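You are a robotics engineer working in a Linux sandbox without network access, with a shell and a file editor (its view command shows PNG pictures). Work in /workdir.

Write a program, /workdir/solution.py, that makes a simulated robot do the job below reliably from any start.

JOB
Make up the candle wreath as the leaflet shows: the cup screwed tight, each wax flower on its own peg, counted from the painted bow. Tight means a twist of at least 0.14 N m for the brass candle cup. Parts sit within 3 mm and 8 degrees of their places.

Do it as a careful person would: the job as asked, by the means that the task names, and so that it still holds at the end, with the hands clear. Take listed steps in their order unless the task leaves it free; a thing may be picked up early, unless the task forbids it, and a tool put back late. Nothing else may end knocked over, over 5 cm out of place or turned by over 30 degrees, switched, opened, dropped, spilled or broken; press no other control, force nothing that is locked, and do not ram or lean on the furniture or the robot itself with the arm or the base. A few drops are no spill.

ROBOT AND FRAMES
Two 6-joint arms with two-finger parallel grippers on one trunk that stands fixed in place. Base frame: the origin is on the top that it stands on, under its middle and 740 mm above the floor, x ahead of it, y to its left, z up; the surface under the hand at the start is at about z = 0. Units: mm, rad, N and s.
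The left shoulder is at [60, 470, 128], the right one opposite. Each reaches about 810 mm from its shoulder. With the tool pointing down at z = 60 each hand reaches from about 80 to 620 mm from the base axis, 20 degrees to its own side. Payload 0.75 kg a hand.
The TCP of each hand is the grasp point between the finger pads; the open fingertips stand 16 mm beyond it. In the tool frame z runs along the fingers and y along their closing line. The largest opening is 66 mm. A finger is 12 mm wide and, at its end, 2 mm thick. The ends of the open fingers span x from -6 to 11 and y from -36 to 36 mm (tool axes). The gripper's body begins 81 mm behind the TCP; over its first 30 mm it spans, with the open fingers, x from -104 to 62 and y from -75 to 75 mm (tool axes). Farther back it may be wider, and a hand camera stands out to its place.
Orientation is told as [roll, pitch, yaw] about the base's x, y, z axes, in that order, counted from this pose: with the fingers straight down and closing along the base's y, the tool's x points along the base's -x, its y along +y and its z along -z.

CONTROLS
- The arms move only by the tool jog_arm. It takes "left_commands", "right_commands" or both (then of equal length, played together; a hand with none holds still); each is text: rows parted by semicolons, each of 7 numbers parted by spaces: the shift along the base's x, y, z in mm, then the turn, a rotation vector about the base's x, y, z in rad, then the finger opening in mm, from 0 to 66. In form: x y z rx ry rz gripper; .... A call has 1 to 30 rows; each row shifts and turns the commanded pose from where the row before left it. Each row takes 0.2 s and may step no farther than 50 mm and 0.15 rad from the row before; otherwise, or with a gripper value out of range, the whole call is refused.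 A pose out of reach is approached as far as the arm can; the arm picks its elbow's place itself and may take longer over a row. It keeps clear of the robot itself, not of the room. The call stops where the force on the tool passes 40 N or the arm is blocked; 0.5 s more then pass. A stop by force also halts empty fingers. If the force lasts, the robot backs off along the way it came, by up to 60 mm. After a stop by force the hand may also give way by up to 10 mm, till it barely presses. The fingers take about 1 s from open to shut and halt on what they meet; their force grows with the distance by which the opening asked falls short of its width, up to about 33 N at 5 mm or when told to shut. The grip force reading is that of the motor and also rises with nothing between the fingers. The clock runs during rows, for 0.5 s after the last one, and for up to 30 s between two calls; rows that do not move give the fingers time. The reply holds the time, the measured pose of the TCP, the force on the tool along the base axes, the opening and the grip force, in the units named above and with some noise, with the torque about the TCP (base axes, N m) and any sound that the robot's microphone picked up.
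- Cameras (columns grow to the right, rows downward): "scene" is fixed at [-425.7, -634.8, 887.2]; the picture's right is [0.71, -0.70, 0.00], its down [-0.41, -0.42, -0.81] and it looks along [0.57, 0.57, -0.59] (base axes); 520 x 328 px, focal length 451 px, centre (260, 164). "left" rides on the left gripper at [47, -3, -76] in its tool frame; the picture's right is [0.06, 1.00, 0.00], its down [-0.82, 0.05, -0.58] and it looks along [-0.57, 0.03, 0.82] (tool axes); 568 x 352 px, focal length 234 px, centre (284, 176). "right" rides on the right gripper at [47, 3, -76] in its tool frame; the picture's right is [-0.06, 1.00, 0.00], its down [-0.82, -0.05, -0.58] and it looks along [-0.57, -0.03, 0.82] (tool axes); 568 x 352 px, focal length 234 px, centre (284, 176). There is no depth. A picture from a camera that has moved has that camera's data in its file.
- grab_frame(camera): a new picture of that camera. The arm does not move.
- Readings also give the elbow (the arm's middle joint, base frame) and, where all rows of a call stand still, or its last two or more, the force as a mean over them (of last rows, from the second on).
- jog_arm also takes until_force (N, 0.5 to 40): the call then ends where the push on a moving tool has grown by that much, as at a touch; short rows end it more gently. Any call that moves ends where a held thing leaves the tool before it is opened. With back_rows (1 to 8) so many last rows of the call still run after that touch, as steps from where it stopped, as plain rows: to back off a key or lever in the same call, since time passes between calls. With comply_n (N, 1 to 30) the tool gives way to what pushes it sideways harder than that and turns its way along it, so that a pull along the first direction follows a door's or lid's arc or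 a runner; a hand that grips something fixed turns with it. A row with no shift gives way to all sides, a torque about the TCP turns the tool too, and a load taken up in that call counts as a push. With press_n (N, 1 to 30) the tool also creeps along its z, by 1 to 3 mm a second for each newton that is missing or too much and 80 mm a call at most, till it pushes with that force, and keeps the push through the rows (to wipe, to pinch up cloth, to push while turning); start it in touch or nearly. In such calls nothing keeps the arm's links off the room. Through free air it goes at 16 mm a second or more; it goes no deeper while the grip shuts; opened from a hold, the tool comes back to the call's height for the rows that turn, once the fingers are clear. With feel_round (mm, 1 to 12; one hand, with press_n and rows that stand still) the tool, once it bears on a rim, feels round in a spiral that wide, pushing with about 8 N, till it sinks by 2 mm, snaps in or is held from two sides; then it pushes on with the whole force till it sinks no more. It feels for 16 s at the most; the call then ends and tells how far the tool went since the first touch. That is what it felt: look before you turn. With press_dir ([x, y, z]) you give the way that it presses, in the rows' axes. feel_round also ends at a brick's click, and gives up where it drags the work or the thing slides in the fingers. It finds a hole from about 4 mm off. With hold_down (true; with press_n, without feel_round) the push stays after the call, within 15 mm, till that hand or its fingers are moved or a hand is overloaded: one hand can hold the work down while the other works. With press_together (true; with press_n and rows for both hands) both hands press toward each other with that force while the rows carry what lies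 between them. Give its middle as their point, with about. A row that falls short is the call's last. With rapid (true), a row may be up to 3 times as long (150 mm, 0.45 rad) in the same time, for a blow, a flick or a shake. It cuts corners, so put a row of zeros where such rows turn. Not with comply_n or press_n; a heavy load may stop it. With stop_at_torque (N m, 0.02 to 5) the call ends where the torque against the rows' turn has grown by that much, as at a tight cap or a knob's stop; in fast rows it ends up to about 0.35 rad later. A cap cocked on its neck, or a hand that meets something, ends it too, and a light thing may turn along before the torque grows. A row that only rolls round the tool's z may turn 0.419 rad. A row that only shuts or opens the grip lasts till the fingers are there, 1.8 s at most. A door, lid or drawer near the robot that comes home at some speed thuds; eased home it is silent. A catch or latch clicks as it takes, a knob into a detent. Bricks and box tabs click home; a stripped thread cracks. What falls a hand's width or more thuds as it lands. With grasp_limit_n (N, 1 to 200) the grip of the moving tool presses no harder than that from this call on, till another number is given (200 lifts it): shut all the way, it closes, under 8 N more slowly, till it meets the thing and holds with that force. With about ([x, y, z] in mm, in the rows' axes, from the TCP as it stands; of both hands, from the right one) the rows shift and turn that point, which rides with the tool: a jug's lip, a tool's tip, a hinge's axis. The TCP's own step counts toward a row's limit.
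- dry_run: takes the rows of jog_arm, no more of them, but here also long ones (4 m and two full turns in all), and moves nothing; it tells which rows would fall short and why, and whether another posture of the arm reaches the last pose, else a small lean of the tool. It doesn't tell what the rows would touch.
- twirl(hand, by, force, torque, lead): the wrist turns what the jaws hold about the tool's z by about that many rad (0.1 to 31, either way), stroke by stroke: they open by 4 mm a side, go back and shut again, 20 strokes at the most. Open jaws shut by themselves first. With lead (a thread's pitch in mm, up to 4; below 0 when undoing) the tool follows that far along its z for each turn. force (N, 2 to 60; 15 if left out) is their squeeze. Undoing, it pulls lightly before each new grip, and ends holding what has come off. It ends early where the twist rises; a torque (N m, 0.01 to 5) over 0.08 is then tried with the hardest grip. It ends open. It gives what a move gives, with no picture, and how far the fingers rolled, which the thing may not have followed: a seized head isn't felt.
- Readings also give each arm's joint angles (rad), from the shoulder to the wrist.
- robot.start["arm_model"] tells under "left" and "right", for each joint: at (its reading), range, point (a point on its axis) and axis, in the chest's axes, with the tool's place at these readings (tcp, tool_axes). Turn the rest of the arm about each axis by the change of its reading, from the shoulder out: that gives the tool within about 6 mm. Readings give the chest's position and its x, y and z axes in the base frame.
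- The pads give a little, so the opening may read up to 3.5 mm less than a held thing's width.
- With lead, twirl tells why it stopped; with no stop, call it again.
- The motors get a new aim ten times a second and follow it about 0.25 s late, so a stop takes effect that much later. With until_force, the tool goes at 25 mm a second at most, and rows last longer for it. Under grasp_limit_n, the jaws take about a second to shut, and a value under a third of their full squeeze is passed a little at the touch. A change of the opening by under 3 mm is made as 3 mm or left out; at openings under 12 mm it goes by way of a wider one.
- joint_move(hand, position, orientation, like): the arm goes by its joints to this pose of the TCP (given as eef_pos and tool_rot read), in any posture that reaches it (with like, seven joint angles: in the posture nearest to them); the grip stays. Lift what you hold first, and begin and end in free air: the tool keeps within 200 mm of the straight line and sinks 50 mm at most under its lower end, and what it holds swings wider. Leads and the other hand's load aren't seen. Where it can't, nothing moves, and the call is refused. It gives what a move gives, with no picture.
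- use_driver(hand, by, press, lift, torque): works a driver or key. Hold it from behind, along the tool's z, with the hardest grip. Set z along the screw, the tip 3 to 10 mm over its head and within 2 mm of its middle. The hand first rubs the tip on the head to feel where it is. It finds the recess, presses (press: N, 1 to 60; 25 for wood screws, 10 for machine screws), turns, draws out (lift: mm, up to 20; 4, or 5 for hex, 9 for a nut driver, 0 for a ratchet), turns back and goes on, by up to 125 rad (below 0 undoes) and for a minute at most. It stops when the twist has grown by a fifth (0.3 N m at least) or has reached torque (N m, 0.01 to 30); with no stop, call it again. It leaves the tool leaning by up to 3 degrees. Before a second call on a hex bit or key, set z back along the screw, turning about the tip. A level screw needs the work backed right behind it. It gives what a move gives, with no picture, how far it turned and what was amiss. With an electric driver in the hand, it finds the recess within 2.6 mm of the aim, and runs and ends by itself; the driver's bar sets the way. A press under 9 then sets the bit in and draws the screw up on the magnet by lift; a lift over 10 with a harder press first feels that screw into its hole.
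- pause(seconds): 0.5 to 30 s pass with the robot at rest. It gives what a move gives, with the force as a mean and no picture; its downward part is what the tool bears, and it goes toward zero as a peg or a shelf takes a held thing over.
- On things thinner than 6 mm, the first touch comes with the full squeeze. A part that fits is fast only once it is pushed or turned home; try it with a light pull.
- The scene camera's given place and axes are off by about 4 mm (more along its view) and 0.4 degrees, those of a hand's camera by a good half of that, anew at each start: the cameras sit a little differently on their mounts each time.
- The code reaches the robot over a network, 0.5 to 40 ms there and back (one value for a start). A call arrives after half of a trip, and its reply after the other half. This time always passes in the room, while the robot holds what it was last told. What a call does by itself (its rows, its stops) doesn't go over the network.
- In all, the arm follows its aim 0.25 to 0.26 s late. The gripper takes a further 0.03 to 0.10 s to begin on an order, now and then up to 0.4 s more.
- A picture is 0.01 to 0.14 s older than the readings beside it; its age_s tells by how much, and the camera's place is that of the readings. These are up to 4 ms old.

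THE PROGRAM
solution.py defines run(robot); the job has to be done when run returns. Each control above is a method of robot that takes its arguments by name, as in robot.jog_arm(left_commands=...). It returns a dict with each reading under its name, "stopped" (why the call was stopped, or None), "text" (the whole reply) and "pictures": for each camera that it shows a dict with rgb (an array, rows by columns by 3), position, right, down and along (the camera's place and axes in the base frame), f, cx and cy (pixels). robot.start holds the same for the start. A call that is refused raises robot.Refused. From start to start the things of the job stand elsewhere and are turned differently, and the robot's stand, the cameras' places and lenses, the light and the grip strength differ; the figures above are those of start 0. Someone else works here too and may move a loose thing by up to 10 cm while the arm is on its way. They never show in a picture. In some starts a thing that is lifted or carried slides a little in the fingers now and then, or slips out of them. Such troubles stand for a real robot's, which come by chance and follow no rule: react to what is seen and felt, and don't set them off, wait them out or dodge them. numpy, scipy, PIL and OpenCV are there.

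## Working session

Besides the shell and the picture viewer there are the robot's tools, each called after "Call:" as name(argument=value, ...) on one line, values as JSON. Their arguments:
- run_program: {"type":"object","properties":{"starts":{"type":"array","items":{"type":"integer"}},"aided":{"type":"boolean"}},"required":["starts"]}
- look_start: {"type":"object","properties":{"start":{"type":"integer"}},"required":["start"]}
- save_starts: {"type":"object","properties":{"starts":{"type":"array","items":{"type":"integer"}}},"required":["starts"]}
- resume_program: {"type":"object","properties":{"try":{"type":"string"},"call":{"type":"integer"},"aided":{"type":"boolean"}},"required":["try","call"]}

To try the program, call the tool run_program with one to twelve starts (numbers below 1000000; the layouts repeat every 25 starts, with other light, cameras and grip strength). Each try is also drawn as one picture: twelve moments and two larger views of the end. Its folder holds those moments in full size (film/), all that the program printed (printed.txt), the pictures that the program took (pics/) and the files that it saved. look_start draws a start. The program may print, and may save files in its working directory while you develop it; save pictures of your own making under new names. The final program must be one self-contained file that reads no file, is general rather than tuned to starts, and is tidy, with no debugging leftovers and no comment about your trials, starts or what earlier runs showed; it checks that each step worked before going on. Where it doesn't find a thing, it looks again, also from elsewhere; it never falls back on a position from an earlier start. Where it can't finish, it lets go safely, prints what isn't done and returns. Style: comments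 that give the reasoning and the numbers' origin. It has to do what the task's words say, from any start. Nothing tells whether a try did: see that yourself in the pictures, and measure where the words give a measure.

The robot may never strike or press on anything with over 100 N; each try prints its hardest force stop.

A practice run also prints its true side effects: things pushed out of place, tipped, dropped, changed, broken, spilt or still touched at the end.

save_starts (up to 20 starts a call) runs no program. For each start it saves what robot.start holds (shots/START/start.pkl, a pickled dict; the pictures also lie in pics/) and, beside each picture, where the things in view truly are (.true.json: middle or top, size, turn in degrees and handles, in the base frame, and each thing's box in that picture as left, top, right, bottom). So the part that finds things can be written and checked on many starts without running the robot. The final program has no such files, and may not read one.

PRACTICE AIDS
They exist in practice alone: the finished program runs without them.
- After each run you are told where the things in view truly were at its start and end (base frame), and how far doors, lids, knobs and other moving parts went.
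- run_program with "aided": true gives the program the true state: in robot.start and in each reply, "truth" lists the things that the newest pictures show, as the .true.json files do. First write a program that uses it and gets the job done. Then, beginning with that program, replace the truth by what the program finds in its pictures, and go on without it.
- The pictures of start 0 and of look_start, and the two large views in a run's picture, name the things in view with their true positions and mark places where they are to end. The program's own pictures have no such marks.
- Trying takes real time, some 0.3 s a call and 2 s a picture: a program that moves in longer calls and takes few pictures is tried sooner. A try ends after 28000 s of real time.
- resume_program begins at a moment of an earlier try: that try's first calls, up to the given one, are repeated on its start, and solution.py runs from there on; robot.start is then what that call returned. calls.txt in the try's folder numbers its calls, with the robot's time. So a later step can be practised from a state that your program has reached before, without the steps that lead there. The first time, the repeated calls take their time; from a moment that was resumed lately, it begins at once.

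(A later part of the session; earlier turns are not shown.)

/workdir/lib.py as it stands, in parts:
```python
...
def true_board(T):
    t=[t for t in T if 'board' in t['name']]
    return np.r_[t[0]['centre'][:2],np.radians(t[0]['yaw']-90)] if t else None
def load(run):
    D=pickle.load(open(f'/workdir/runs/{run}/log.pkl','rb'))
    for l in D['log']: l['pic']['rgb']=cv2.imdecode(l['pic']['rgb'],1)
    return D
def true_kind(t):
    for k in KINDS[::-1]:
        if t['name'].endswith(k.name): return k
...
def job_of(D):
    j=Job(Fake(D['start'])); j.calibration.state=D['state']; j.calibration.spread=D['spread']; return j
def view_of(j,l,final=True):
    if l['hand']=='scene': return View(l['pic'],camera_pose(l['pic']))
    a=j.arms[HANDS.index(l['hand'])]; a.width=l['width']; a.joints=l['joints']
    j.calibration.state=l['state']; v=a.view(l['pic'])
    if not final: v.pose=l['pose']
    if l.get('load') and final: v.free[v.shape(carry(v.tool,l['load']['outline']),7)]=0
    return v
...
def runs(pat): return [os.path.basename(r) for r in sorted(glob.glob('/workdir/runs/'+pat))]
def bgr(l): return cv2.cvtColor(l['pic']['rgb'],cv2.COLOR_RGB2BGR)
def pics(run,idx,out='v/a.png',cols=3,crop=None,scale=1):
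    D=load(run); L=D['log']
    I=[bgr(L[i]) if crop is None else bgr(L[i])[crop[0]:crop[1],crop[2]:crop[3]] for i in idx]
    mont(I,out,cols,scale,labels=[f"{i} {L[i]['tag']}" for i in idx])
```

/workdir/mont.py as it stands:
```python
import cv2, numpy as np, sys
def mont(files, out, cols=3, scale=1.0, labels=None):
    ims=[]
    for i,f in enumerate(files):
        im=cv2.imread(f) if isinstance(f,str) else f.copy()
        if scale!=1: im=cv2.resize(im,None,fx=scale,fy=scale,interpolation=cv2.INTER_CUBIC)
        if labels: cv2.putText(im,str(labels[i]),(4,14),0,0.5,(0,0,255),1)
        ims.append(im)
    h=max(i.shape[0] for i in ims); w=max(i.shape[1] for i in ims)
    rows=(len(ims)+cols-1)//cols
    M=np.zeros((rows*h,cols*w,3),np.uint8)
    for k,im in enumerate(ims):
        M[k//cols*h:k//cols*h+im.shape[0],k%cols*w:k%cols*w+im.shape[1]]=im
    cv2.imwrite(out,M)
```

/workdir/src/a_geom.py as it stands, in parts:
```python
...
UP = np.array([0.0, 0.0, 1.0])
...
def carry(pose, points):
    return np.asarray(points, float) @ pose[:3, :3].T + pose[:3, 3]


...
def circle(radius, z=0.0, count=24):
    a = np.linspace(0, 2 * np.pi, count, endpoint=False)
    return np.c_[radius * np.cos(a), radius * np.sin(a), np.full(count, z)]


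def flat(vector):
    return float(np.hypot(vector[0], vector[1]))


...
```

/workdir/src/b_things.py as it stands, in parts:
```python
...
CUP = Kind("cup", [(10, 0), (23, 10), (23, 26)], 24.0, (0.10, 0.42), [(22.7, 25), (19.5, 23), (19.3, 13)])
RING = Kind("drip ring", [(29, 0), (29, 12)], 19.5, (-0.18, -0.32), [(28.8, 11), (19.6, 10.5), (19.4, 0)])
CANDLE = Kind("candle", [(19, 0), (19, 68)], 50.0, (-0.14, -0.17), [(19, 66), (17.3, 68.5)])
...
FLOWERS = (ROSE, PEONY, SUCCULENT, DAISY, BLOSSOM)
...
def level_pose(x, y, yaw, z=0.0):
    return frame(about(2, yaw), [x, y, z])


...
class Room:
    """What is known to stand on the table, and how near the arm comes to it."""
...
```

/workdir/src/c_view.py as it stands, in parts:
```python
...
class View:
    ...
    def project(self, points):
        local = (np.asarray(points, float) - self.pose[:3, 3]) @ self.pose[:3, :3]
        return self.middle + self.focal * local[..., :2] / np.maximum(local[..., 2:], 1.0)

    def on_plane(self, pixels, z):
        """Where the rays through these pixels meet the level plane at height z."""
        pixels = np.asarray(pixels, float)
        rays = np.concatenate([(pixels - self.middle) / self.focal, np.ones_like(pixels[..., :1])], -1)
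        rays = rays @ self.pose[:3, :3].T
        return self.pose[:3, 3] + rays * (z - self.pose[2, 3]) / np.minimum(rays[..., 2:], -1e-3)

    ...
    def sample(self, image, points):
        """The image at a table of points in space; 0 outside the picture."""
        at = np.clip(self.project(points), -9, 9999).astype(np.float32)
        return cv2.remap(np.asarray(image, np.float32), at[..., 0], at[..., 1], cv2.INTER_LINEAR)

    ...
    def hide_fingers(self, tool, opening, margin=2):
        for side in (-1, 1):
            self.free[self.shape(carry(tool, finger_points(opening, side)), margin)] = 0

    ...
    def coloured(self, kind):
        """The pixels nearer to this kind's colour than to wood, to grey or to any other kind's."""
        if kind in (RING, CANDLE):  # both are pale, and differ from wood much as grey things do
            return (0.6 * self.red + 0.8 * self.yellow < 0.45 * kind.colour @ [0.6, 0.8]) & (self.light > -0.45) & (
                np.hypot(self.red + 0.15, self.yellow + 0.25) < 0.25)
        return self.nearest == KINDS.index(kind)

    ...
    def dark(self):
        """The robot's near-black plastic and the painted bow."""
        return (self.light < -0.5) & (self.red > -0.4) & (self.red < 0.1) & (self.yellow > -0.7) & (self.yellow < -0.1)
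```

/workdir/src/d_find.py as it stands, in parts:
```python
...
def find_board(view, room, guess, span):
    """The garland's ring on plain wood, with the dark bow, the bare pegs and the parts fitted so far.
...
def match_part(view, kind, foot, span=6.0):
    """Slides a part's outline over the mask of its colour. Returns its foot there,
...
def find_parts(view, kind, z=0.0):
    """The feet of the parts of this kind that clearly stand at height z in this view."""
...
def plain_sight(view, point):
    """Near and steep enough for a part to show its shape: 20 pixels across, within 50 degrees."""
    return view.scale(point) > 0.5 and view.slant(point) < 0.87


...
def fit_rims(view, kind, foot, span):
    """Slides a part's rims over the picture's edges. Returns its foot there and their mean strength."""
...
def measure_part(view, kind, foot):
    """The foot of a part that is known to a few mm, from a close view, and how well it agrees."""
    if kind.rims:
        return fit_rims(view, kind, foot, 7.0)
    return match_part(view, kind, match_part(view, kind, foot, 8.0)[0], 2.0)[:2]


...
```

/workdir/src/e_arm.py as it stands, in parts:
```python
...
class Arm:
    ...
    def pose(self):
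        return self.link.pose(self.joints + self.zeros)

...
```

```bash
cd /workdir && grep -E "glance|learn|review|SETBACK|PLAN|regrip|stroke" runs/024_start8/log.txt | cut -c1-150 | head -60; cat lib.py
```

```text
   3    6.5 v-1 glance [290.   108.     3.14] 0.74
   6   18.8 v1 learn [ 1.85 -1.34  0.12] 0.72 0.90 True
   8   21.6 v2 learn [ 3.53  2.97 -3.24] 0.80 0.83 True
  10   24.8 v3 learn [ 2.51 -3.51 -0.8 ] 0.77 0.90 True
  12   28.8 v4 learn [ 2.03  0.3  -2.29] 0.78 0.90 True
  14   33.0 v5 learn [ 0.99  0.16 -0.91] 0.80 0.81 True
  16   36.0 v6 learn [-1.99 -0.99 -0.69] 0.79 1.00 True
  18   39.5 v7 learn [-48.  -48.   -5.7] 0.00 0.00 False
  20   42.0 v8 learn [ 0.05  1.07 -0.67] 0.64 0.79 True
  24   50.4 v9 learn [-0.59  9.18  3.39] 0.78 0.78 True
  26   54.0 v10 learn [-1.59  1.57 -1.01] 0.74 0.99 True
  28   57.8 v11 learn [-0.11 -0.08 -1.44] 0.84 0.86 True
  30   61.2 v12 learn [-1.92 -1.02 -0.67] 0.83 0.83 True
  32   63.0 v13 learn [-1.17 -0.16 -2.14] 0.88 0.61 True
  35   70.3 v14 learn [-2.   -1.   -0.71] 0.84 0.34 False
  37   72.3 v15 learn [ 1.    2.   -2.85] 0.96 0.14 False
  39   75.7 v16 learn [-48.  -48.   -5.7] 0.00 0.00 False
  41   78.2 v17 learn [-48.  -48.   -5.7] 0.00 0.00 False
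  41   78.2 v17 PLAN cup on the stud right 0.00 3.76 relay
  43   81.4 v18 SETBACK the cup isn't where it was
  52  103.1 v21 review [ 308.42  109.84 -145.48] 0.65 1.00
  52  103.1 v21 PLAN cup on the stud right 0.00 3.76 relay
  95  152.8 v27 PLAN cup on the stud left 0.00 0.93 direct
 135  212.2 v33 stroke 5.21 False [ 0.99 -0.91 27.11] [0.07 0.03]
 141  223.9 v34 regrip [ 0.   -0.25  0.  ] 1.25
 154  248.7 v34 stroke 10.43 False [ 0.03 -0.21 25.22] [0.   0.04]
 160  260.5 v35 regrip [-0.06  0.    0.  ] 1.24
 172  284.2 v35 stroke 15.65 False [-0.92  0.89 23.93] [0.04 0.05]
 178  295.9 v36 regrip [-0.94  0.19  0.  ] 1.24
 191  320.0 v36 stroke 20.86 False [ 0.15  0.32 23.29] [0.06 0.02]
 197  331.7 v37 regrip [0.31 0.19 0.  ] 1.24
 211  360.8 v37 stroke 25.19 True [-0.76 -0.06 21.7 ] [0.   0.13]
 216  367.8 v38 regrip [-0.12  0.38  0.  ] 1.18
 242  392.2 v39 review [ 306.92  109.65 -146.2 ] 0.64 1.00
 242  392.2 v39 PLAN succulent on peg 2 left 0.00 0.10 direct
 287  444.4 v46 review [ 306.8   110.55 -144.76] 0.61 1.00
 287  444.4 v46 PLAN peony on peg 3 left 0.00 0.20 direct
 325  488.7 v53 review [ 307.65  109.97 -145.48] 0.62 1.00
 325  488.7 v53 PLAN rose on peg 1 left 0.00 0.10 direct
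 370  542.8 v60 review [ 308.4   109.53 -145.48] 0.64 0.98
 370  542.8 v60 PLAN daisy on peg 4 left 0.00 0.12 direct
 418  596.9 v67 review [ 307.98  110.23 -144.76] 0.65 0.99
 418  596.9 v67 PLAN succulent on peg 5 left -0.15 0.82 direct
 456  644.7 v74 review [ 307.54  110.82 -144.76] 0.68 0.99
 456  644.7 v74 PLAN rose on peg 6 right 0.00 3.00 relay
 505  699.5 v80 PLAN rose on peg 6 left 0.00 0.00 direct
 564  768.2 v88 review [ 306.7   110.58 -144.05] 0.68 0.99
 564  768.2 v88 PLAN peony on peg 9 right 0.30 2.30 direct
 585  793.5 v93 SETBACK the board isn't where it was
 589  802.8 v94 review [ 307.7   109.58 -144.76] 0.71 0.97
 593  812.8 v95 SETBACK the board isn't where it was
 597  822.3 v96 review [ 307.7   109.58 -144.76] 0.71 0.97
 601  832.4 v97 SETBACK the board isn't where it was
 605  841.3 v98 review [ 306.7   110.58 -144.05] 0.69 0.97
 609  850.7 v99 SETBACK the board isn't where it was
 613  860.2 v100 review [ 307.7   110.58 -144.76] 0.71 0.97
 617  870.2 v101 SETBACK the board isn't where it was
 621  879.7 v102 review [ 307.7   110.58 -145.48] 0.70 0.97
 625  889.7 v103 SETBACK the board isn't where it was
 629  899.0 v104 review [ 307.7   109.58 -144.76] 0.71 0.98
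import glob,pickle,time,sys
exec(''.join(open(f).read() for f in sorted(glob.glob('/workdir/src/*.py'))))
from mont import mont
np.set_printoptions(precision=2,suppress=True,linewidth=190)
def true_leaflet(T):
    t=[t for t in T if 'leaflet' in t['name']]
    if not t: return None
    t=t[0]; P=level_pose(*t['centre'][:2],np.radians(t['yaw']+90)); return shifted(P,-96*P[:3,0])
def true_board(T):
    t=[t for t in T if 'board' in t['name']]
    return np.r_[t[0]['centre'][:2],np.radians(t[0]['yaw']-90)] if t else None
def load(run):
    D=pickle.load(open(f'/workdir/runs/{run}/log.pkl','rb'))
    for l in D['log']: l['pic']['rgb']=cv2.imdecode(l['pic']['rgb'],1)
    return D
def true_kind(t):
    for k in KINDS[::-1]:
        if t['name'].endswith(k.name): return k
class Fake:
    def __init__(s,start): s.start=start
def job_of(D):
    j=Job(Fake(D['start'])); j.calibration.state=D['state']; j.calibration.spread=D['spread']; return j
def view_of(j,l,final=True):
    if l['hand']=='scene': return View(l['pic'],camera_pose(l['pic']))
    a=j.arms[HANDS.index(l['hand'])]; a.width=l['width']; a.joints=l['joints']
    j.calibration.state=l['state']; v=a.view(l['pic'])
    if not final: v.pose=l['pose']
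    if l.get('load') and final: v.free[v.shape(carry(v.tool,l['load']['outline']),7)]=0
    return v
import io,contextlib,os
def recal(D):
    """job with calibration against the true board"""
    j=job_of(D); old=D['state'].copy(); O=[]
    for l in D['log']:
        if l['tag'] in('calibrate','survey'):
            v=view_of(j,l); O.append((l,v,*find_pegs(v,level_pose(*old[24:],20),8)))
    c=j.calibration; c.__init__(); tb=true_board(D['log'][0]['truth']); c.state=old.copy(); c.state[24:]=tb; c.spread[24:,24:]=np.diag([.3,.3,.005])**2
    with contextlib.redirect_stdout(io.StringIO()):
        for l,v,n,px in O: c.learn(j.arms[HANDS.index(l['hand'])],v,n,px)
    j.room.board=level_pose(*tb,20)
    for l in D['log']:
        if true_leaflet(l['truth']) is not None: j.room.leaflet=true_leaflet(l['truth'])
    return j
def runs(pat): return [os.path.basename(r) for r in sorted(glob.glob('/workdir/runs/'+pat))]
def bgr(l): return cv2.cvtColor(l['pic']['rgb'],cv2.COLOR_RGB2BGR)
def pics(run,idx,out='v/a.png',cols=3,crop=None,scale=1):
    D=load(run); L=D['log']
    I=[bgr(L[i]) if crop is None else bgr(L[i])[crop[0]:crop[1],crop[2]:crop[3]] for i in idx]
    mont(I,out,cols,scale,labels=[f"{i} {L[i]['tag']}" for i in idx])
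```

```bash
cd /workdir && cat > t30.py <<'E'
from lib import *
pics('024_start8',[21,39,46,88],cols=2)
E
python3 t30.py
```

```text
(no output)
```

View /workdir/v/a.png

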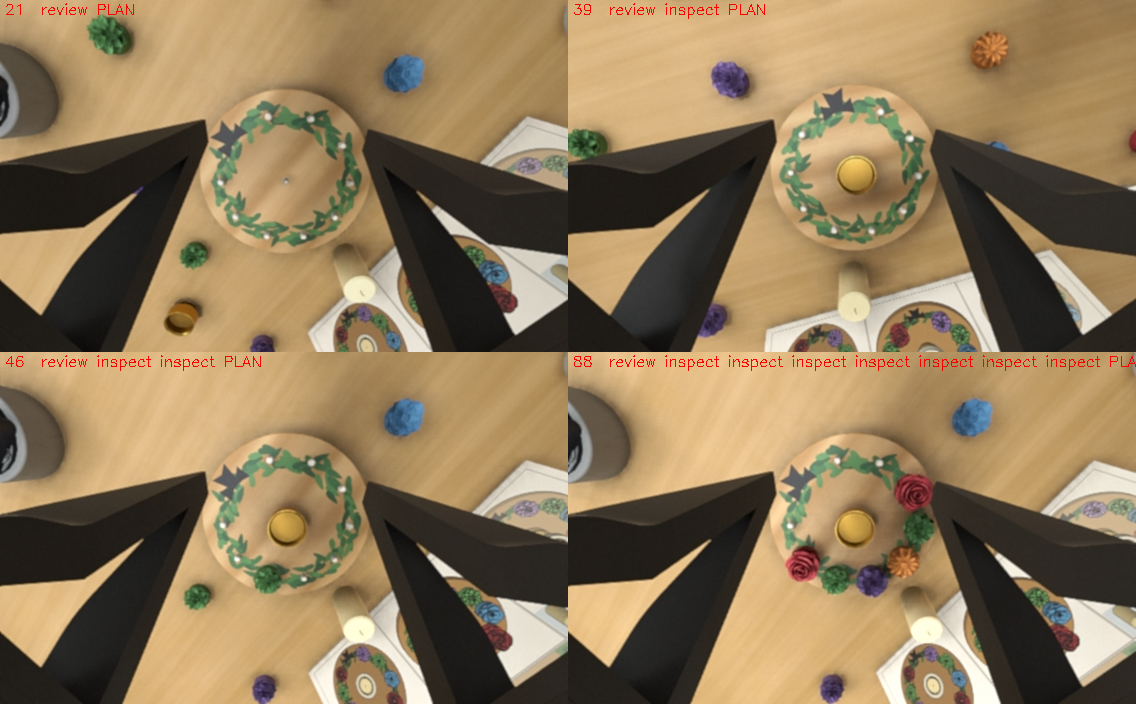

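```bash
cd /workdir && cat > t31.py <<'E'
from lib import *
bow = np.array([(r * np.cos(a), r * np.sin(a), 0) for r in (76, 82, 88) for a in (-0.16, -0.08, 0, 0.08, 0.16)])
for run in runs('02[0-4]*')+runs('01[5-9]*'):
    try: D=load(run)
    except Exception as e: continue
    j=job_of(D); R=[]
    for i,l in enumerate(D['log']):
        if 'learn' not in l['tag'] and 'review' not in l['tag']: continue
        if l['hand']=='scene' or not l['truth']: continue
        tb=true_board(l['truth'])
        if tb is None: continue
        v=view_of(j,l)
        pl,ag,sh=find_board(v,Room(),tb,(16,16,0))
        P=carry(level_pose(*pl,20),bow)[None]
        if v.sample(v.free,P).min()<1: continue
        R.append([np.median(v.sample(c,P)) for c in (v.red,v.yellow,v.light)]+[v.sample(v.dark(),P).mean()])
    if R:
        R=np.array(R); print(run,len(R),'min',R.min(0),'max',R.max(0))
E
python3 t31.py
```

```text
020_start1 12 min [-0.19 -0.43 -1.3   0.  ] max [-0.16 -0.25 -0.44  0.87]
022_start1 10 min [-0.19 -0.42 -1.25  0.63] max [-0.17 -0.24 -0.59  0.87]
023_start2 21 min [-0.19 -0.44 -1.17  0.46] max [-0.11 -0.22 -0.49  0.87]
023_start3 18 min [-0.2  -0.4  -0.98  0.04] max [-0.11 -0.21 -0.45  0.88]
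023_start5 9 min [-0.22 -0.42 -1.09  0.38] max [-0.15 -0.16 -0.39  0.87]
023_start6 10 min [-0.18 -0.4  -1.02  0.67] max [-0.11 -0.16 -0.69  0.87]
024_start10 7 min [-0.19 -0.42 -1.05  0.01] max [-0.14 -0.24 -0.41  0.87]
024_start4 21 min [-0.2  -0.41 -1.24  0.49] max [-0.16 -0.27 -0.5   0.87]
024_start8 23 min [-0.2  -0.41 -1.16  0.  ] max [-0.16 -0.22 -0.41  0.87]
024_start9 7 min [-0.2  -0.39 -1.01  0.25] max [-0.15 -0.2  -0.49  0.85]
015_start1 17 min [-0.2  -0.42 -1.32  0.  ] max [-0.17 -0.24 -0.43  0.87]
018_start1 9 min [-0.19 -0.42 -1.31  0.64] max [-0.16 -0.26 -0.68  0.87]
018_start114 8 min [-0.2  -0.4  -1.29  0.67] max [-0.17 -0.35 -0.56  0.87]
```

```bash
cd /workdir && cat > t32.py <<'E'
from lib import *
I=[];N=[]
for run in ['024_start9','024_start10','024_start8','024_start4','023_start2','023_start3','023_start5','023_start6']:
    D=load(run); j=job_of(D); n=0
    for i,l in enumerate(D['log'][:27]):
        if l['hand']=='scene' or l.get('load'): continue
        t=[t for t in l['truth'] or [] if t['name'].endswith('cup')]
        if not t: continue
        f=np.r_[t[0]['centre'][:2],0]; v=view_of(j,l)
        if not plain_sight(v,f) or v.sample(v.free,(CUP.outline+f)[None]).mean()<0.8: continue
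        u=v.project(f+UP*13).astype(int); im=np.pad(bgr(l),((40,40),(40,40),(0,0)))[u[1]:u[1]+80,u[0]:u[0]+80]
        m=np.pad(np.uint8(v.coloured(CUP))*255,40)[u[1]:u[1]+80,u[0]:u[0]+80]
        p,a,s=match_part(v,CUP,f,16.); p,a,s=match_part(v,CUP,p); q,st=fit_rims(v,CUP,f,12.)
        found=any(flat(x-f)<20 for x in find_parts(v,CUP))
        n+=1
        if n>6: break
        I.append(cv2.resize(np.hstack([im,cv2.cvtColor(m,cv2.COLOR_GRAY2BGR)]),None,fx=1.4,fy=1.4)); N.append(f'{run[-2:]}/{i} {a:.2f} {st:.2f} {int(found)}')
mont(I,'v/a.png',6,1,labels=N)
E
python3 t32.py
```

```text
(no output)
```

View /workdir/v/a.png

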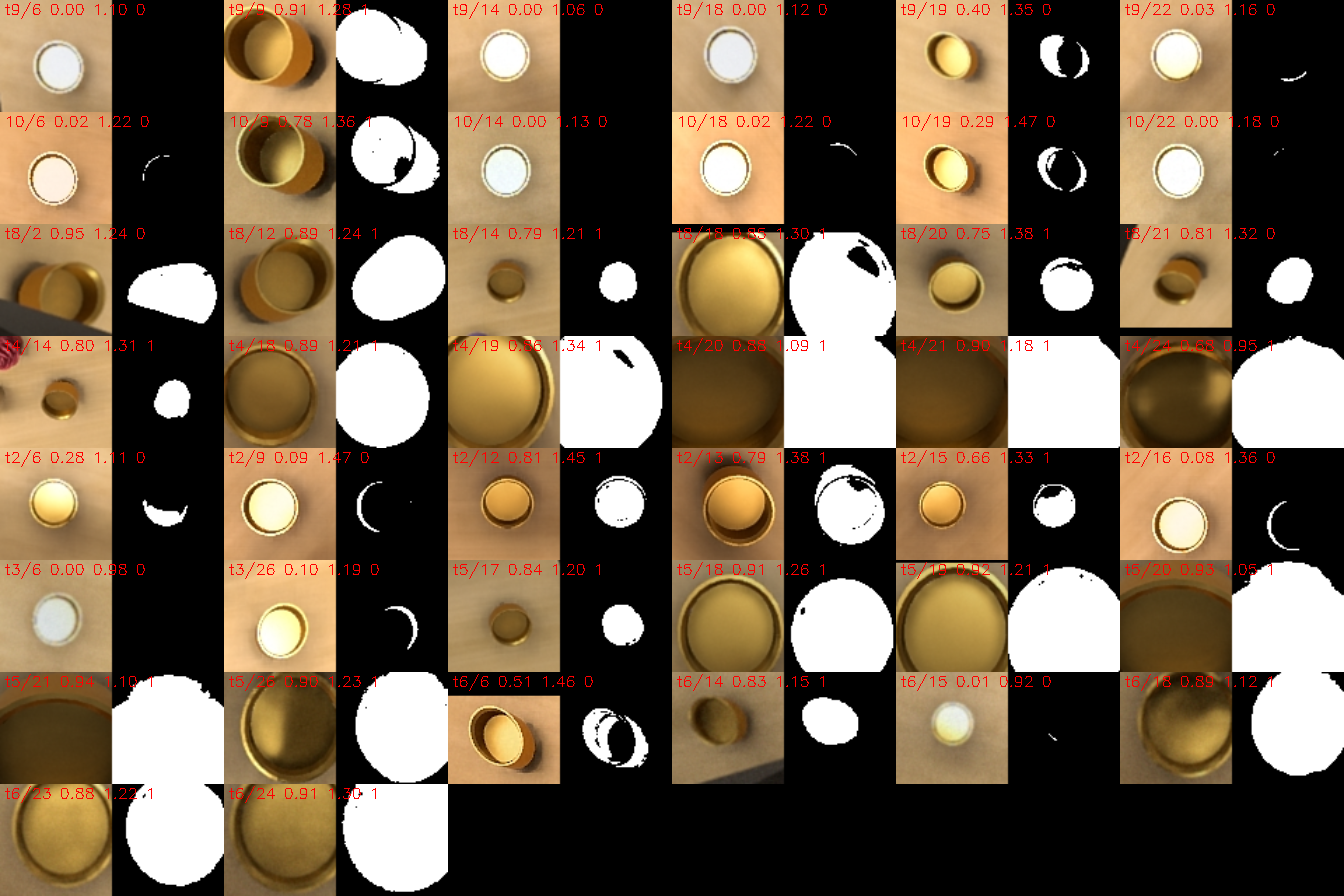

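```bash
cd /workdir && cat > t33.py <<'E'
from lib import *
from collections import defaultdict
R=defaultdict(list)
for run in runs('02[2-4]*'):
    D=load(run); j=job_of(D)
    for i,l in enumerate(D['log'][:60]):
        if l['hand']=='scene' or l.get('load') or i<4: continue
        v=view_of(j,l)
        if v.pose[2,3]<160: continue
        for t in l['truth'] or []:
            k=true_kind(t)
            if k is None or t['foot_top_z'][0]>2: continue
            f=np.r_[t['centre'][:2],0]
            if not plain_sight(v,f) or v.sample(v.free,(k.outline+f)[None]).mean()<0.9: continue
            if k in FLOWERS and i%4: continue
            top=v.project(f+UP*k.face)
            for q in (CUP,RING,CANDLE):
                g=v.on_plane(top,q.face)*[1,1,0]
                p,s=fit_rims(v,q,g,12.)
                R[k.name if k.rims else 'flower',q.name].append(s)
for k in sorted(R): print(k,len(R[k]),np.percentile(R[k],[0,5,50,95,100]))
E
python3 t33.py
```

```text
('candle', 'candle') 28 [0.74 0.76 1.09 1.19 1.19]
('candle', 'cup') 28 [0.31 0.32 0.78 0.96 0.97]
('candle', 'drip ring') 28 [0.37 0.41 0.48 0.64 0.68]
('cup', 'candle') 57 [0.61 0.66 1.19 1.55 1.59]
('cup', 'cup') 57 [0.92 1.06 1.25 1.47 1.54]
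('cup', 'drip ring') 57 [0.73 0.75 0.9  1.05 1.09]
('drip ring', 'candle') 27 [0.84 0.86 1.13 1.38 1.39]
('drip ring', 'cup') 27 [0.72 0.82 1.18 1.31 1.33]
('drip ring', 'drip ring') 27 [1.31 1.31 1.52 1.63 1.63]
('flower', 'candle') 79 [0.43 0.55 0.96 1.34 1.43]
('flower', 'cup') 79 [0.57 0.69 0.88 1.2  1.29]
('flower', 'drip ring') 79 [0.54 0.58 0.79 0.94 1.01]
```

```bash
cd /workdir && grep -vE "^      j" runs/024_start4/log.txt | awk '/PLAN rose on peg 6/,/review/' | cut -c1-130; grep -vE "^      j" runs/024_start4/log.txt | grep -E -A1 "slide \[-[0-9] +-?[0-9]\]|slide \[ 0 -2|slide \[. 7" | cut -c1-110;  grep -E "above|SETBACK" runs/024_start8/log.txt | head -3; grep -B3 "SETBACK the peony" runs/024_start4/log.txt | cut -c1-110
```

```text
 420  589.0 v61 PLAN rose on peg 6 right 0.30 1.87 direct
 422  593.7 v62 above 0.82 [-1.29 -5.32  0.  ] 1.20
 424  595.1 v63 above 0.82 [-0.31 -0.07  0.  ] 1.20
 438  611.6 v63 straddle [ 0.32 -0.06  1.14] [-0.59  0.53  1.82]
 439  611.6 v64 beside [-0.07 -0.01  0.14] 0.92
 441  612.8 v65 held [ 7.28 -1.15 19.38] 0.95 37.00
          truth: off seat [ 223.39 -203.42] foot z 0.0 (est 0.1) tilt 0 board [ 175.     38.   -175.01] F [-0.7, -1.7, 2.7]
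 443  616.9 v66 slide [0 0] 0.91 37.00
          truth: off seat [1.37 9.93] foot z 74.0 (est 75.7) tilt 1 board [ 175.     38.   -175.01] F [0.6, 2.6, 2.3]
 443  616.9 v66 board [ 5. -1.  0.] 0.90 0.30
 443  616.9 v66 seat [ 2.02  0.5  -0.  ]
 453  628.4 v66 hover [-0.14 -0.99  9.31] [-1.48 -0.1   1.63]
          truth: off seat [ 1.37 -0.07] foot z 27.0 (est 29.3) tilt 2 board [ 175.     38.   -175.01] F [1.4, 2.3, 1.6]
 456  631.9 v66 down [-1.14  0.12  7.83]
 457  631.9 v67 slide [1 4] 0.76 36.70
          truth: off seat [0.37 0.93] foot z 26.0 (est 27.8) tilt 2 board [ 175.     38.   -175.01] F [-0.9, -1.5, 7.4]
 461  636.5 v67 hover [-0.43 -0.36  9.84] [ 0.5  -1.13  0.55]
          truth: off seat [1.37 1.93] foot z 27.0 (est 29.8) tilt 4 board [ 175.     38.   -175.01] F [-1.4, -5.8, 1.3]
 464  640.0 v67 down [-1.27  0.8   7.4 ]
 465  640.0 v68 slide [1 7] 0.63 36.70
          truth: off seat [0.37 2.93] foot z 23.0 (est 27.4) tilt 6 board [ 175.     38.   -175.01] F [-2.1, -3.3, 5.5]
 479  652.2 v68 hover [-1.44 -0.55  9.16] [-0.2  -1.    0.55]
          truth: off seat [2.37 1.93] foot z 25.0 (est 29.2) tilt 6 board [ 175.     38.   -175.01] F [-0.6, -2.5, 1.7]
 482  655.7 v68 down [-2.55  0.68  7.08]
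 483  655.7 v69 slide [2 9] 0.57 36.70
          truth: off seat [0.37 2.93] foot z 23.0 (est 27.1) tilt 7 board [ 175.     38.   -175.01] F [-0.5, 0.6, 6.4]
 494  665.5 v69 hover [ 0.06 -0.58  8.96] [-0.56 -0.11  0.43]
          truth: off seat [-0.63  1.93] foot z 24.0 (est 29.0) tilt 7 board [ 175.     38.   -175.01] F [1.2, 3.5, 3.1]
 497  669.0 v69 down [ 0.81 -0.29  3.05]
 498  669.0 v70 slide [2 8] 0.57 36.70
          truth: off seat [0.37 1.93] foot z 19.0 (est 23.1) tilt 7 board [ 175.     38.   -175.01] F [-1.5, -5.5, 5.5]
 501  672.4 v71 review [ 182.8    38.45 -175.37] 0.86 0.98
  65  110.9 v22 slide [0 7] 0.29 44.80
          truth: off seat [-27. -24.] foot z 64.0 (est 64.8) tilt 1 board [ 175.     37.   -175.01] F [-0.5, 0
--
  78  124.0 v23 slide [1 7] 0.29 44.80
          truth: off seat [0. 0.] foot z 24.0 (est 24.3) tilt 0 board [ 176.     38.   -175.01] F [-1.1, -4.2,
--
 302  450.2 v42 slide [-1 -1] 0.49 34.40
          truth: off seat [ 13.19 -32.72] foot z 72.0 (est 74.4) tilt 5 board [ 175.     38.   -175.01] F [-0.
--
 318  468.6 v43 slide [-1 -1] 0.43 34.40
          truth: off seat [-0.81 -0.72] foot z 20.0 (est 21.8) tilt 4 board [ 175.     38.   -175.01] F [0.4, 
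--
 401  568.5 v59 slide [-3  0] 0.53 34.20
          truth: off seat [-18.63  27.55] foot z 76.0 (est 78.2) tilt 7 board [ 175.     38.   -175.01] F [0.0
--
 417  586.0 v60 slide [-2 -2] 0.60 33.90
          truth: off seat [1.37 0.55] foot z 19.0 (est 21.3) tilt 7 board [ 175.     38.   -175.01] F [-0.7, -
--
 465  640.0 v68 slide [1 7] 0.63 36.70
          truth: off seat [0.37 2.93] foot z 23.0 (est 27.4) tilt 6 board [ 175.     38.   -175.01] F [-2.1, -
--
 659  850.6 v93 slide [ 0 -2] 0.60 33.60
          truth: off seat [-9.74 -4.74] foot z 88.0 (est 87.8) tilt 6 board [ 176.     38.   -175.01] F [0.6, 
--
 680  874.6 v94 slide [ 0 -2] 0.52 33.30
          truth: off seat [0.26 1.26] foot z 19.0 (est 19.9) tilt 6 board [ 176.     38.   -175.01] F [0.7, 1.
  43   81.4 v18 above 0.00 [-14.2  -26.41   0.  ] 1.20
  43   81.4 v18 SETBACK the cup isn't where it was
  56  110.2 v22 above 0.00 [ 0.31 -0.05  0.  ] 1.20
 323  475.1 v45 above 0.00 [ 1.22 -1.13  0.  ] 1.20
      j 3 - asked [  5.1 -19.3 -40.3] got [  5.3 -19.7 -37. ] z 80.9 dq [  11  134   13   -5 -142   11] F [0 0
 325  476.5 v46 above 0.00 [  3.15 -31.61   0.  ] 1.20
 325  476.5 v46 SETBACK the peony isn't where it was
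```

```bash
cd /workdir && cat t27.py | head -30; cat > t34.py <<'E'
from lib import *
def draw(im,v,kind,foot,col):
    for r,z in kind.rims:
        for p in v.project(circle(r,z,72)+foot): cv2.circle(im,tuple(np.round(p*16).astype(int)),12,col,-1,cv2.LINE_AA,4)
D=load('024_start4'); j=job_of(D); I=[]
for i in (118,119,120,121,122,125):
    l=D['log'][i]; v=view_of(j,l); im=bgr(l).copy()
    if l.get('load'):
        f=carry(v.tool,l['load']['foot']); v.free[:]=1; v.hide_fingers(v.tool,l['width'])
    else: f=[x[1] for x in l['loose'] if x[0]=='candle'][0]
    p,s=measure_part(v,CANDLE,f); print(i,p-f,s, v.tool[:3,3]-p)
    draw(im,v,CANDLE,p,(0,0,255))
    if i==121:
        p,s=fit_rims(v,RING,l['board'][:3,3]+UP*26.5,9.); draw(im,v,RING,p,(255,0,0)); print(p,s)
    I.append(im)
mont(I,'v/a.png',2,1)
E
python3 t34.py
```

```text
from lib import *
D=load('022_start1'); L=D['log']; j=job_of(D)
I=[]
def draw(l,v,kind,foot,s):
    im=cv2.resize(bgr(l),None,fx=3,fy=3,interpolation=cv2.INTER_CUBIC); c=v.project(foot+UP*kind.face)
    for p in v.project(rim_points(v,kind,foot)+foot)[::2]: cv2.circle(im,tuple(np.round((p+.5)*3-.5).astype(int)),1,(0,0,255),-1)
    w=int(v.scale(foot+UP*kind.face)*kind.radius*3*1.3); im=cv2.getRectSubPix(im,(2*w,2*w),tuple(c*3)); im=cv2.resize(im,(330,330),interpolation=cv2.INTER_AREA)
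    cv2.putText(im,s,(3,15),0,.5,(255,0,0),1); return im
if __name__=='__main__':
  for i,kind in ((19,CUP),(20,CUP),(21,CUP),(27,CUP),(138,RING),(139,RING),(140,RING),(142,CUP),(147,CANDLE),(148,CANDLE),(149,CANDLE),(151,RING)):
    l=L[i]; v=view_of(j,l,False)
    if i in (142,151):
        v.free[v.shape(carry(l['tool'],l['load']['outline']),7)]=0
        foot,s=fit_rims(v,kind,l['board'][:3,3]+UP*(26.5 if kind is RING else 0),7)
    else:
        foot=[np.array(q[1]) for q in l['loose'] if q[0]==kind.name][0] if i!=27 else l['board'][:3,3]+[-2,1,3]
        foot=measure_part(v,kind,foot)[0]; s=fit_rims(v,kind,foot,1)[1]
    I.append(draw(l,v,kind,foot,f'{i} {foot[:2]} {s:.2f}'))
  mont(I,'v/a.png',4,1)
118 [1.56 0.62 0.  ] 0.8653302788734436 [ 13.69   7.   113.67]
119 [0.62 2.19 0.  ] 0.4972081780433655 [ 0.43 -1.5  49.48]
120 [ 1.94 -0.44  0.  ] 0.5141337513923645 [ 0.2   1.37 49.46]
121 [0.69 1.38 0.  ] 0.7951315641403198 [-1.63 -0.22 50.45]
[186.73  38.61  46.5 ] 0.8859964609146118
122 [ 0.19 -0.44  0.  ] 0.8035475611686707 [-1.38 -0.19 50.45]
125 [0.5  0.94 0.  ] 0.7700682878494263 [-1.79 -0.76 50.46]
```

View /workdir/v/a.png

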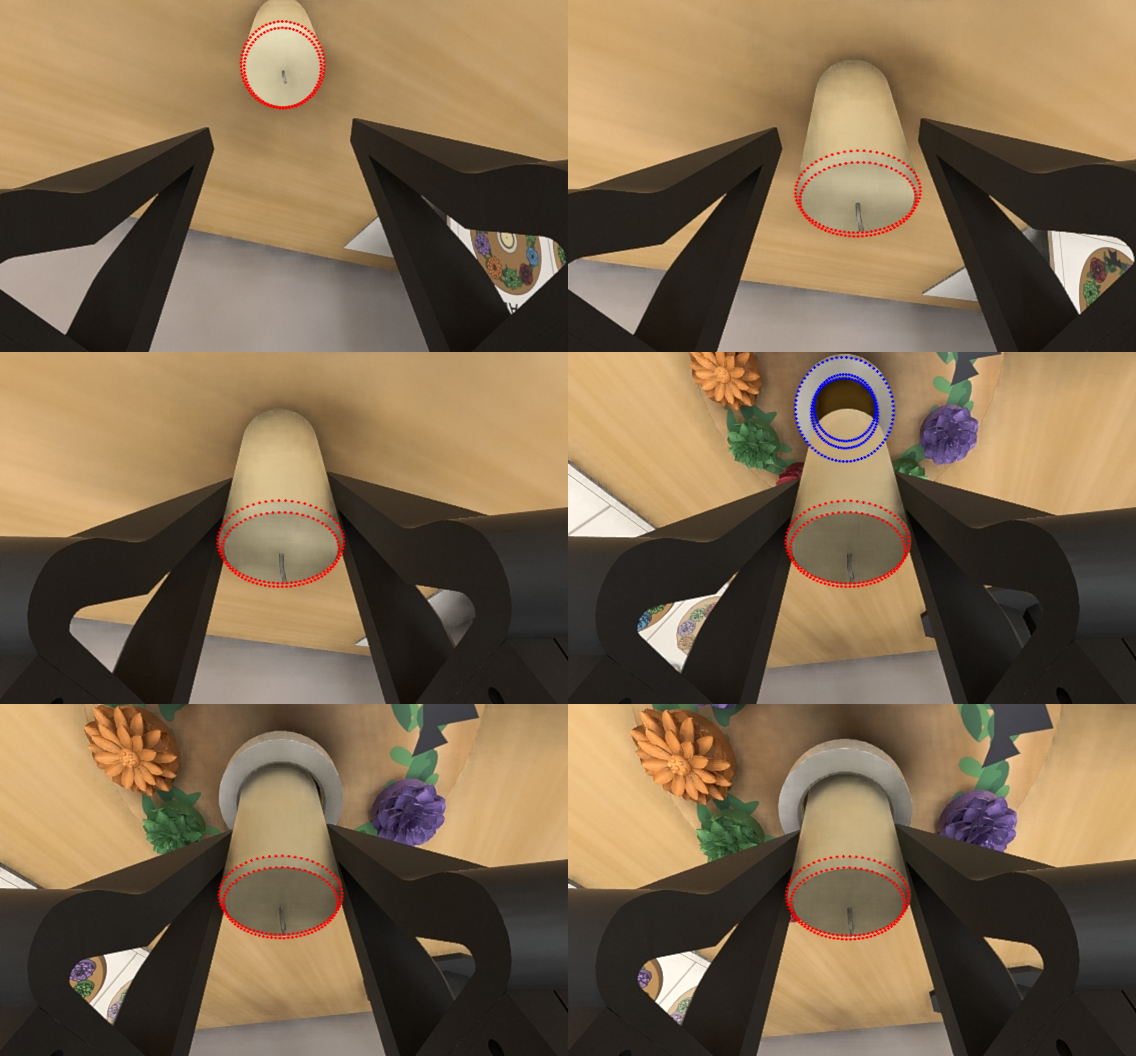

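```bash
cd /workdir && sed -n '850,854p' runs/024_start4/calls.txt | cut -c1-160; cat > solution.py <<'E'
import numpy as np
def T(robot,tag):
    r=robot.grab_frame(camera='right')
    print(tag,[(t['name'][-6:],t['centre'],t['tilt']) for t in r['truth'] if t['name'].endswith(('candle','ring','board'))])
def run(robot):
    z="0 0 0 0 0 0 0"
    T(robot,'0')
    for shift in ((0,0),(3,-2),(-4,1),(0,4)):
        if shift!=(0,0):
            robot.jog_arm(right_commands="0 0 22 0 0 0 0;"+z)
            robot.jog_arm(right_commands=f"{shift[0]} {shift[1]} 0 0 0 0 0;"+";".join([z]*12),press_n=3,press_dir=[0,0,-1])
            T(robot,'shift')
        r=robot.jog_arm(right_commands=";".join([z]*5),press_n=8,press_dir=[0,0,-1],feel_round=4)
        print([l for l in r['text'].split('\n') if not l.startswith(('left','right_','chest'))],r['stopped'],r['right_force'])
        T(robot,'felt')
E
```

```text
850 1082.1 s jog_arm
851 1083.9 s jog_arm
852 1085.6 s jog_arm
853 1085.7 s grab_frame
854 1086.8 s jog_arm
```

Call:
resume_program(try="024_start4", call=852, aided=true)

```text
start 4: the program ran to its end; ended at 1149 s after 18 calls; force stops 0; side effects: wreath candle is still touched; picture: runs/025_start4/film.png
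truly, at the start (base frame, mm): wreath board middle [175.0, 37.0, 15.0], turned -85.0 degrees; wreath rose middle [357.0, 421.0, 20.0], turned -21.0 degrees; wreath succulent middle [148.0, -192.0, 15.0], turned 169.0 degrees; wreath peony middle [372.0, -46.0, 16.0], turned 119.0 degrees; wreath daisy middle [127.0, 323.0, 10.0], turned 46.0 degrees; wreath succulent middle [253.0, 381.0, 15.0], turned 156.0 degrees; wreath rose middle [341.0, -216.0, 20.0], turned -22.0 degrees; wreath blossom middle [381.0, 210.0, 12.0], turned -34.0 degrees; wreath succulent middle [95.0, -121.0, 15.0], turned 71.0 degrees; wreath peony middle [99.0, 231.0, 16.0], turned 57.0 degrees; pillar candle middle [408.0, -267.0, 39.0], turned 65.0 degrees; china drip ring middle [236.0, 253.0, 6.0], turned 91.0 degrees; brass candle cup middle [425.0, -174.0, 13.0], turned 165.0 degrees; candle wreath leaflet middle [531.0, 133.0, 133.0], turned -87.0 degrees; tall upright middle [365.0, -537.0, 107.0], turned -90.0 degrees; short upright middle [315.0, -537.0, 65.0], turned -90.0 degrees
truly, at the end (base frame, mm): wreath board middle [163.0, 7.0, 15.0], turned -85.0 degrees; wreath rose middle [106.0, -45.0, 40.0], turned -97.0 degrees; wreath succulent middle [147.0, -68.0, 35.0], turned -128.0 degrees; wreath peony middle [194.0, -63.0, 36.0], turned 31.0 degrees; wreath daisy middle [229.0, -32.0, 30.0], turned -39.0 degrees; wreath succulent middle [240.0, 13.0, 35.0], turned 117.0 degrees; wreath rose middle [222.0, 57.0, 40.0], turned 63.0 degrees; wreath blossom middle [182.0, 82.0, 32.0], turned -31.0 degrees; wreath succulent middle [136.0, 79.0, 35.0], turned -5.0 degrees; wreath peony middle [99.0, 50.0, 36.0], turned 55.0 degrees; pillar candle middle [163.0, 5.0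, 74.0], turned 109.0 degrees; china drip ring middle [163.0, 7.0, 52.0], turned 71.0 degrees; brass candle cup middle [163.0, 7.0, 33.0], turned -4.0 degrees; candle wreath leaflet middle [531.0, 133.0, 133.0], turned -87.0 degrees
0 [(' board', [176.0, 38.0, 15.0], 0), ('candle', [179.0, 38.0, 85.0], 1), ('p ring', [178.0, 37.0, 52.0], 0)]
['t: 1089.8', "right joints allow a turn about the tool's z of: [2.793, -3.142]", 'the right tool went since the first touch: [-3.0, 0.2, -11.7]', 'stopped in row 5 (right hand): it sank and bears again, or is held from two sides; the commanded pose is now the measured one'] stopped in row 5 (right hand): it sank and bears again, or is held from two sides; the commanded pose is now the measured one [0.8, -0.2, 3.0]
felt [(' board', [176.0, 38.0, 15.0], 0), ('candle', [176.0, 38.0, 73.0], 1), ('p ring', [176.0, 37.0, 52.0], 0)]
shift [(' board', [176.0, 38.0, 15.0], 0), ('candle', [176.0, 38.0, 73.0], 0), ('p ring', [176.0, 37.0, 52.0], 0)]
['t: 1111.1', "right joints allow a turn about the tool's z of: [2.793, -3.142]", 'the right tool went since the first touch: [-1.0, -0.3, 0.0]'] None [5.1, 6.6, 9.9]
felt [(' board', [175.0, 36.0, 15.0], 0), ('candle', [175.0, 38.0, 74.0], 2), ('p ring', [175.0, 36.0, 52.0], 0)]
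shift [(' board', [168.0, 31.0, 15.0], 0), ('candle', [167.0, 33.0, 74.0], 3), ('p ring', [168.0, 32.0, 52.0], 0)]
['t: 1130.4', "right joints allow a turn about the tool's z of: [2.793, -3.142]", 'the right tool went since the first touch: [-2.6, -10.8, -0.9]'] None [2.7, 12.5, 8.0]
felt [(' board', [165.0, 24.0, 15.0], 0), ('candle', [165.0, 23.0, 74.0], 1), ('p ring', [165.0, 24.0, 52.0], 0)]
shift [(' board', [163.0, 14.0, 15.0], 0), ('candle', [163.0, 15.0, 76.0], 1), ('p ring', [163.0, 14.0, 52.0], 0)]
['t: 1149.2', "right joints allow a turn about the tool's z of: [2.967, -3.142]", 'the right tool went since the first touch: [0.1, -10.5, -0.2]'] None [-1.6, 17.9, 8.0]
felt [(' board', [163.0, 7.0, 15.0], 0), ('candle', [163.0, 5.0, 74.0], 2), ('p ring', [163.0, 7.0, 52.0], 0)]
```

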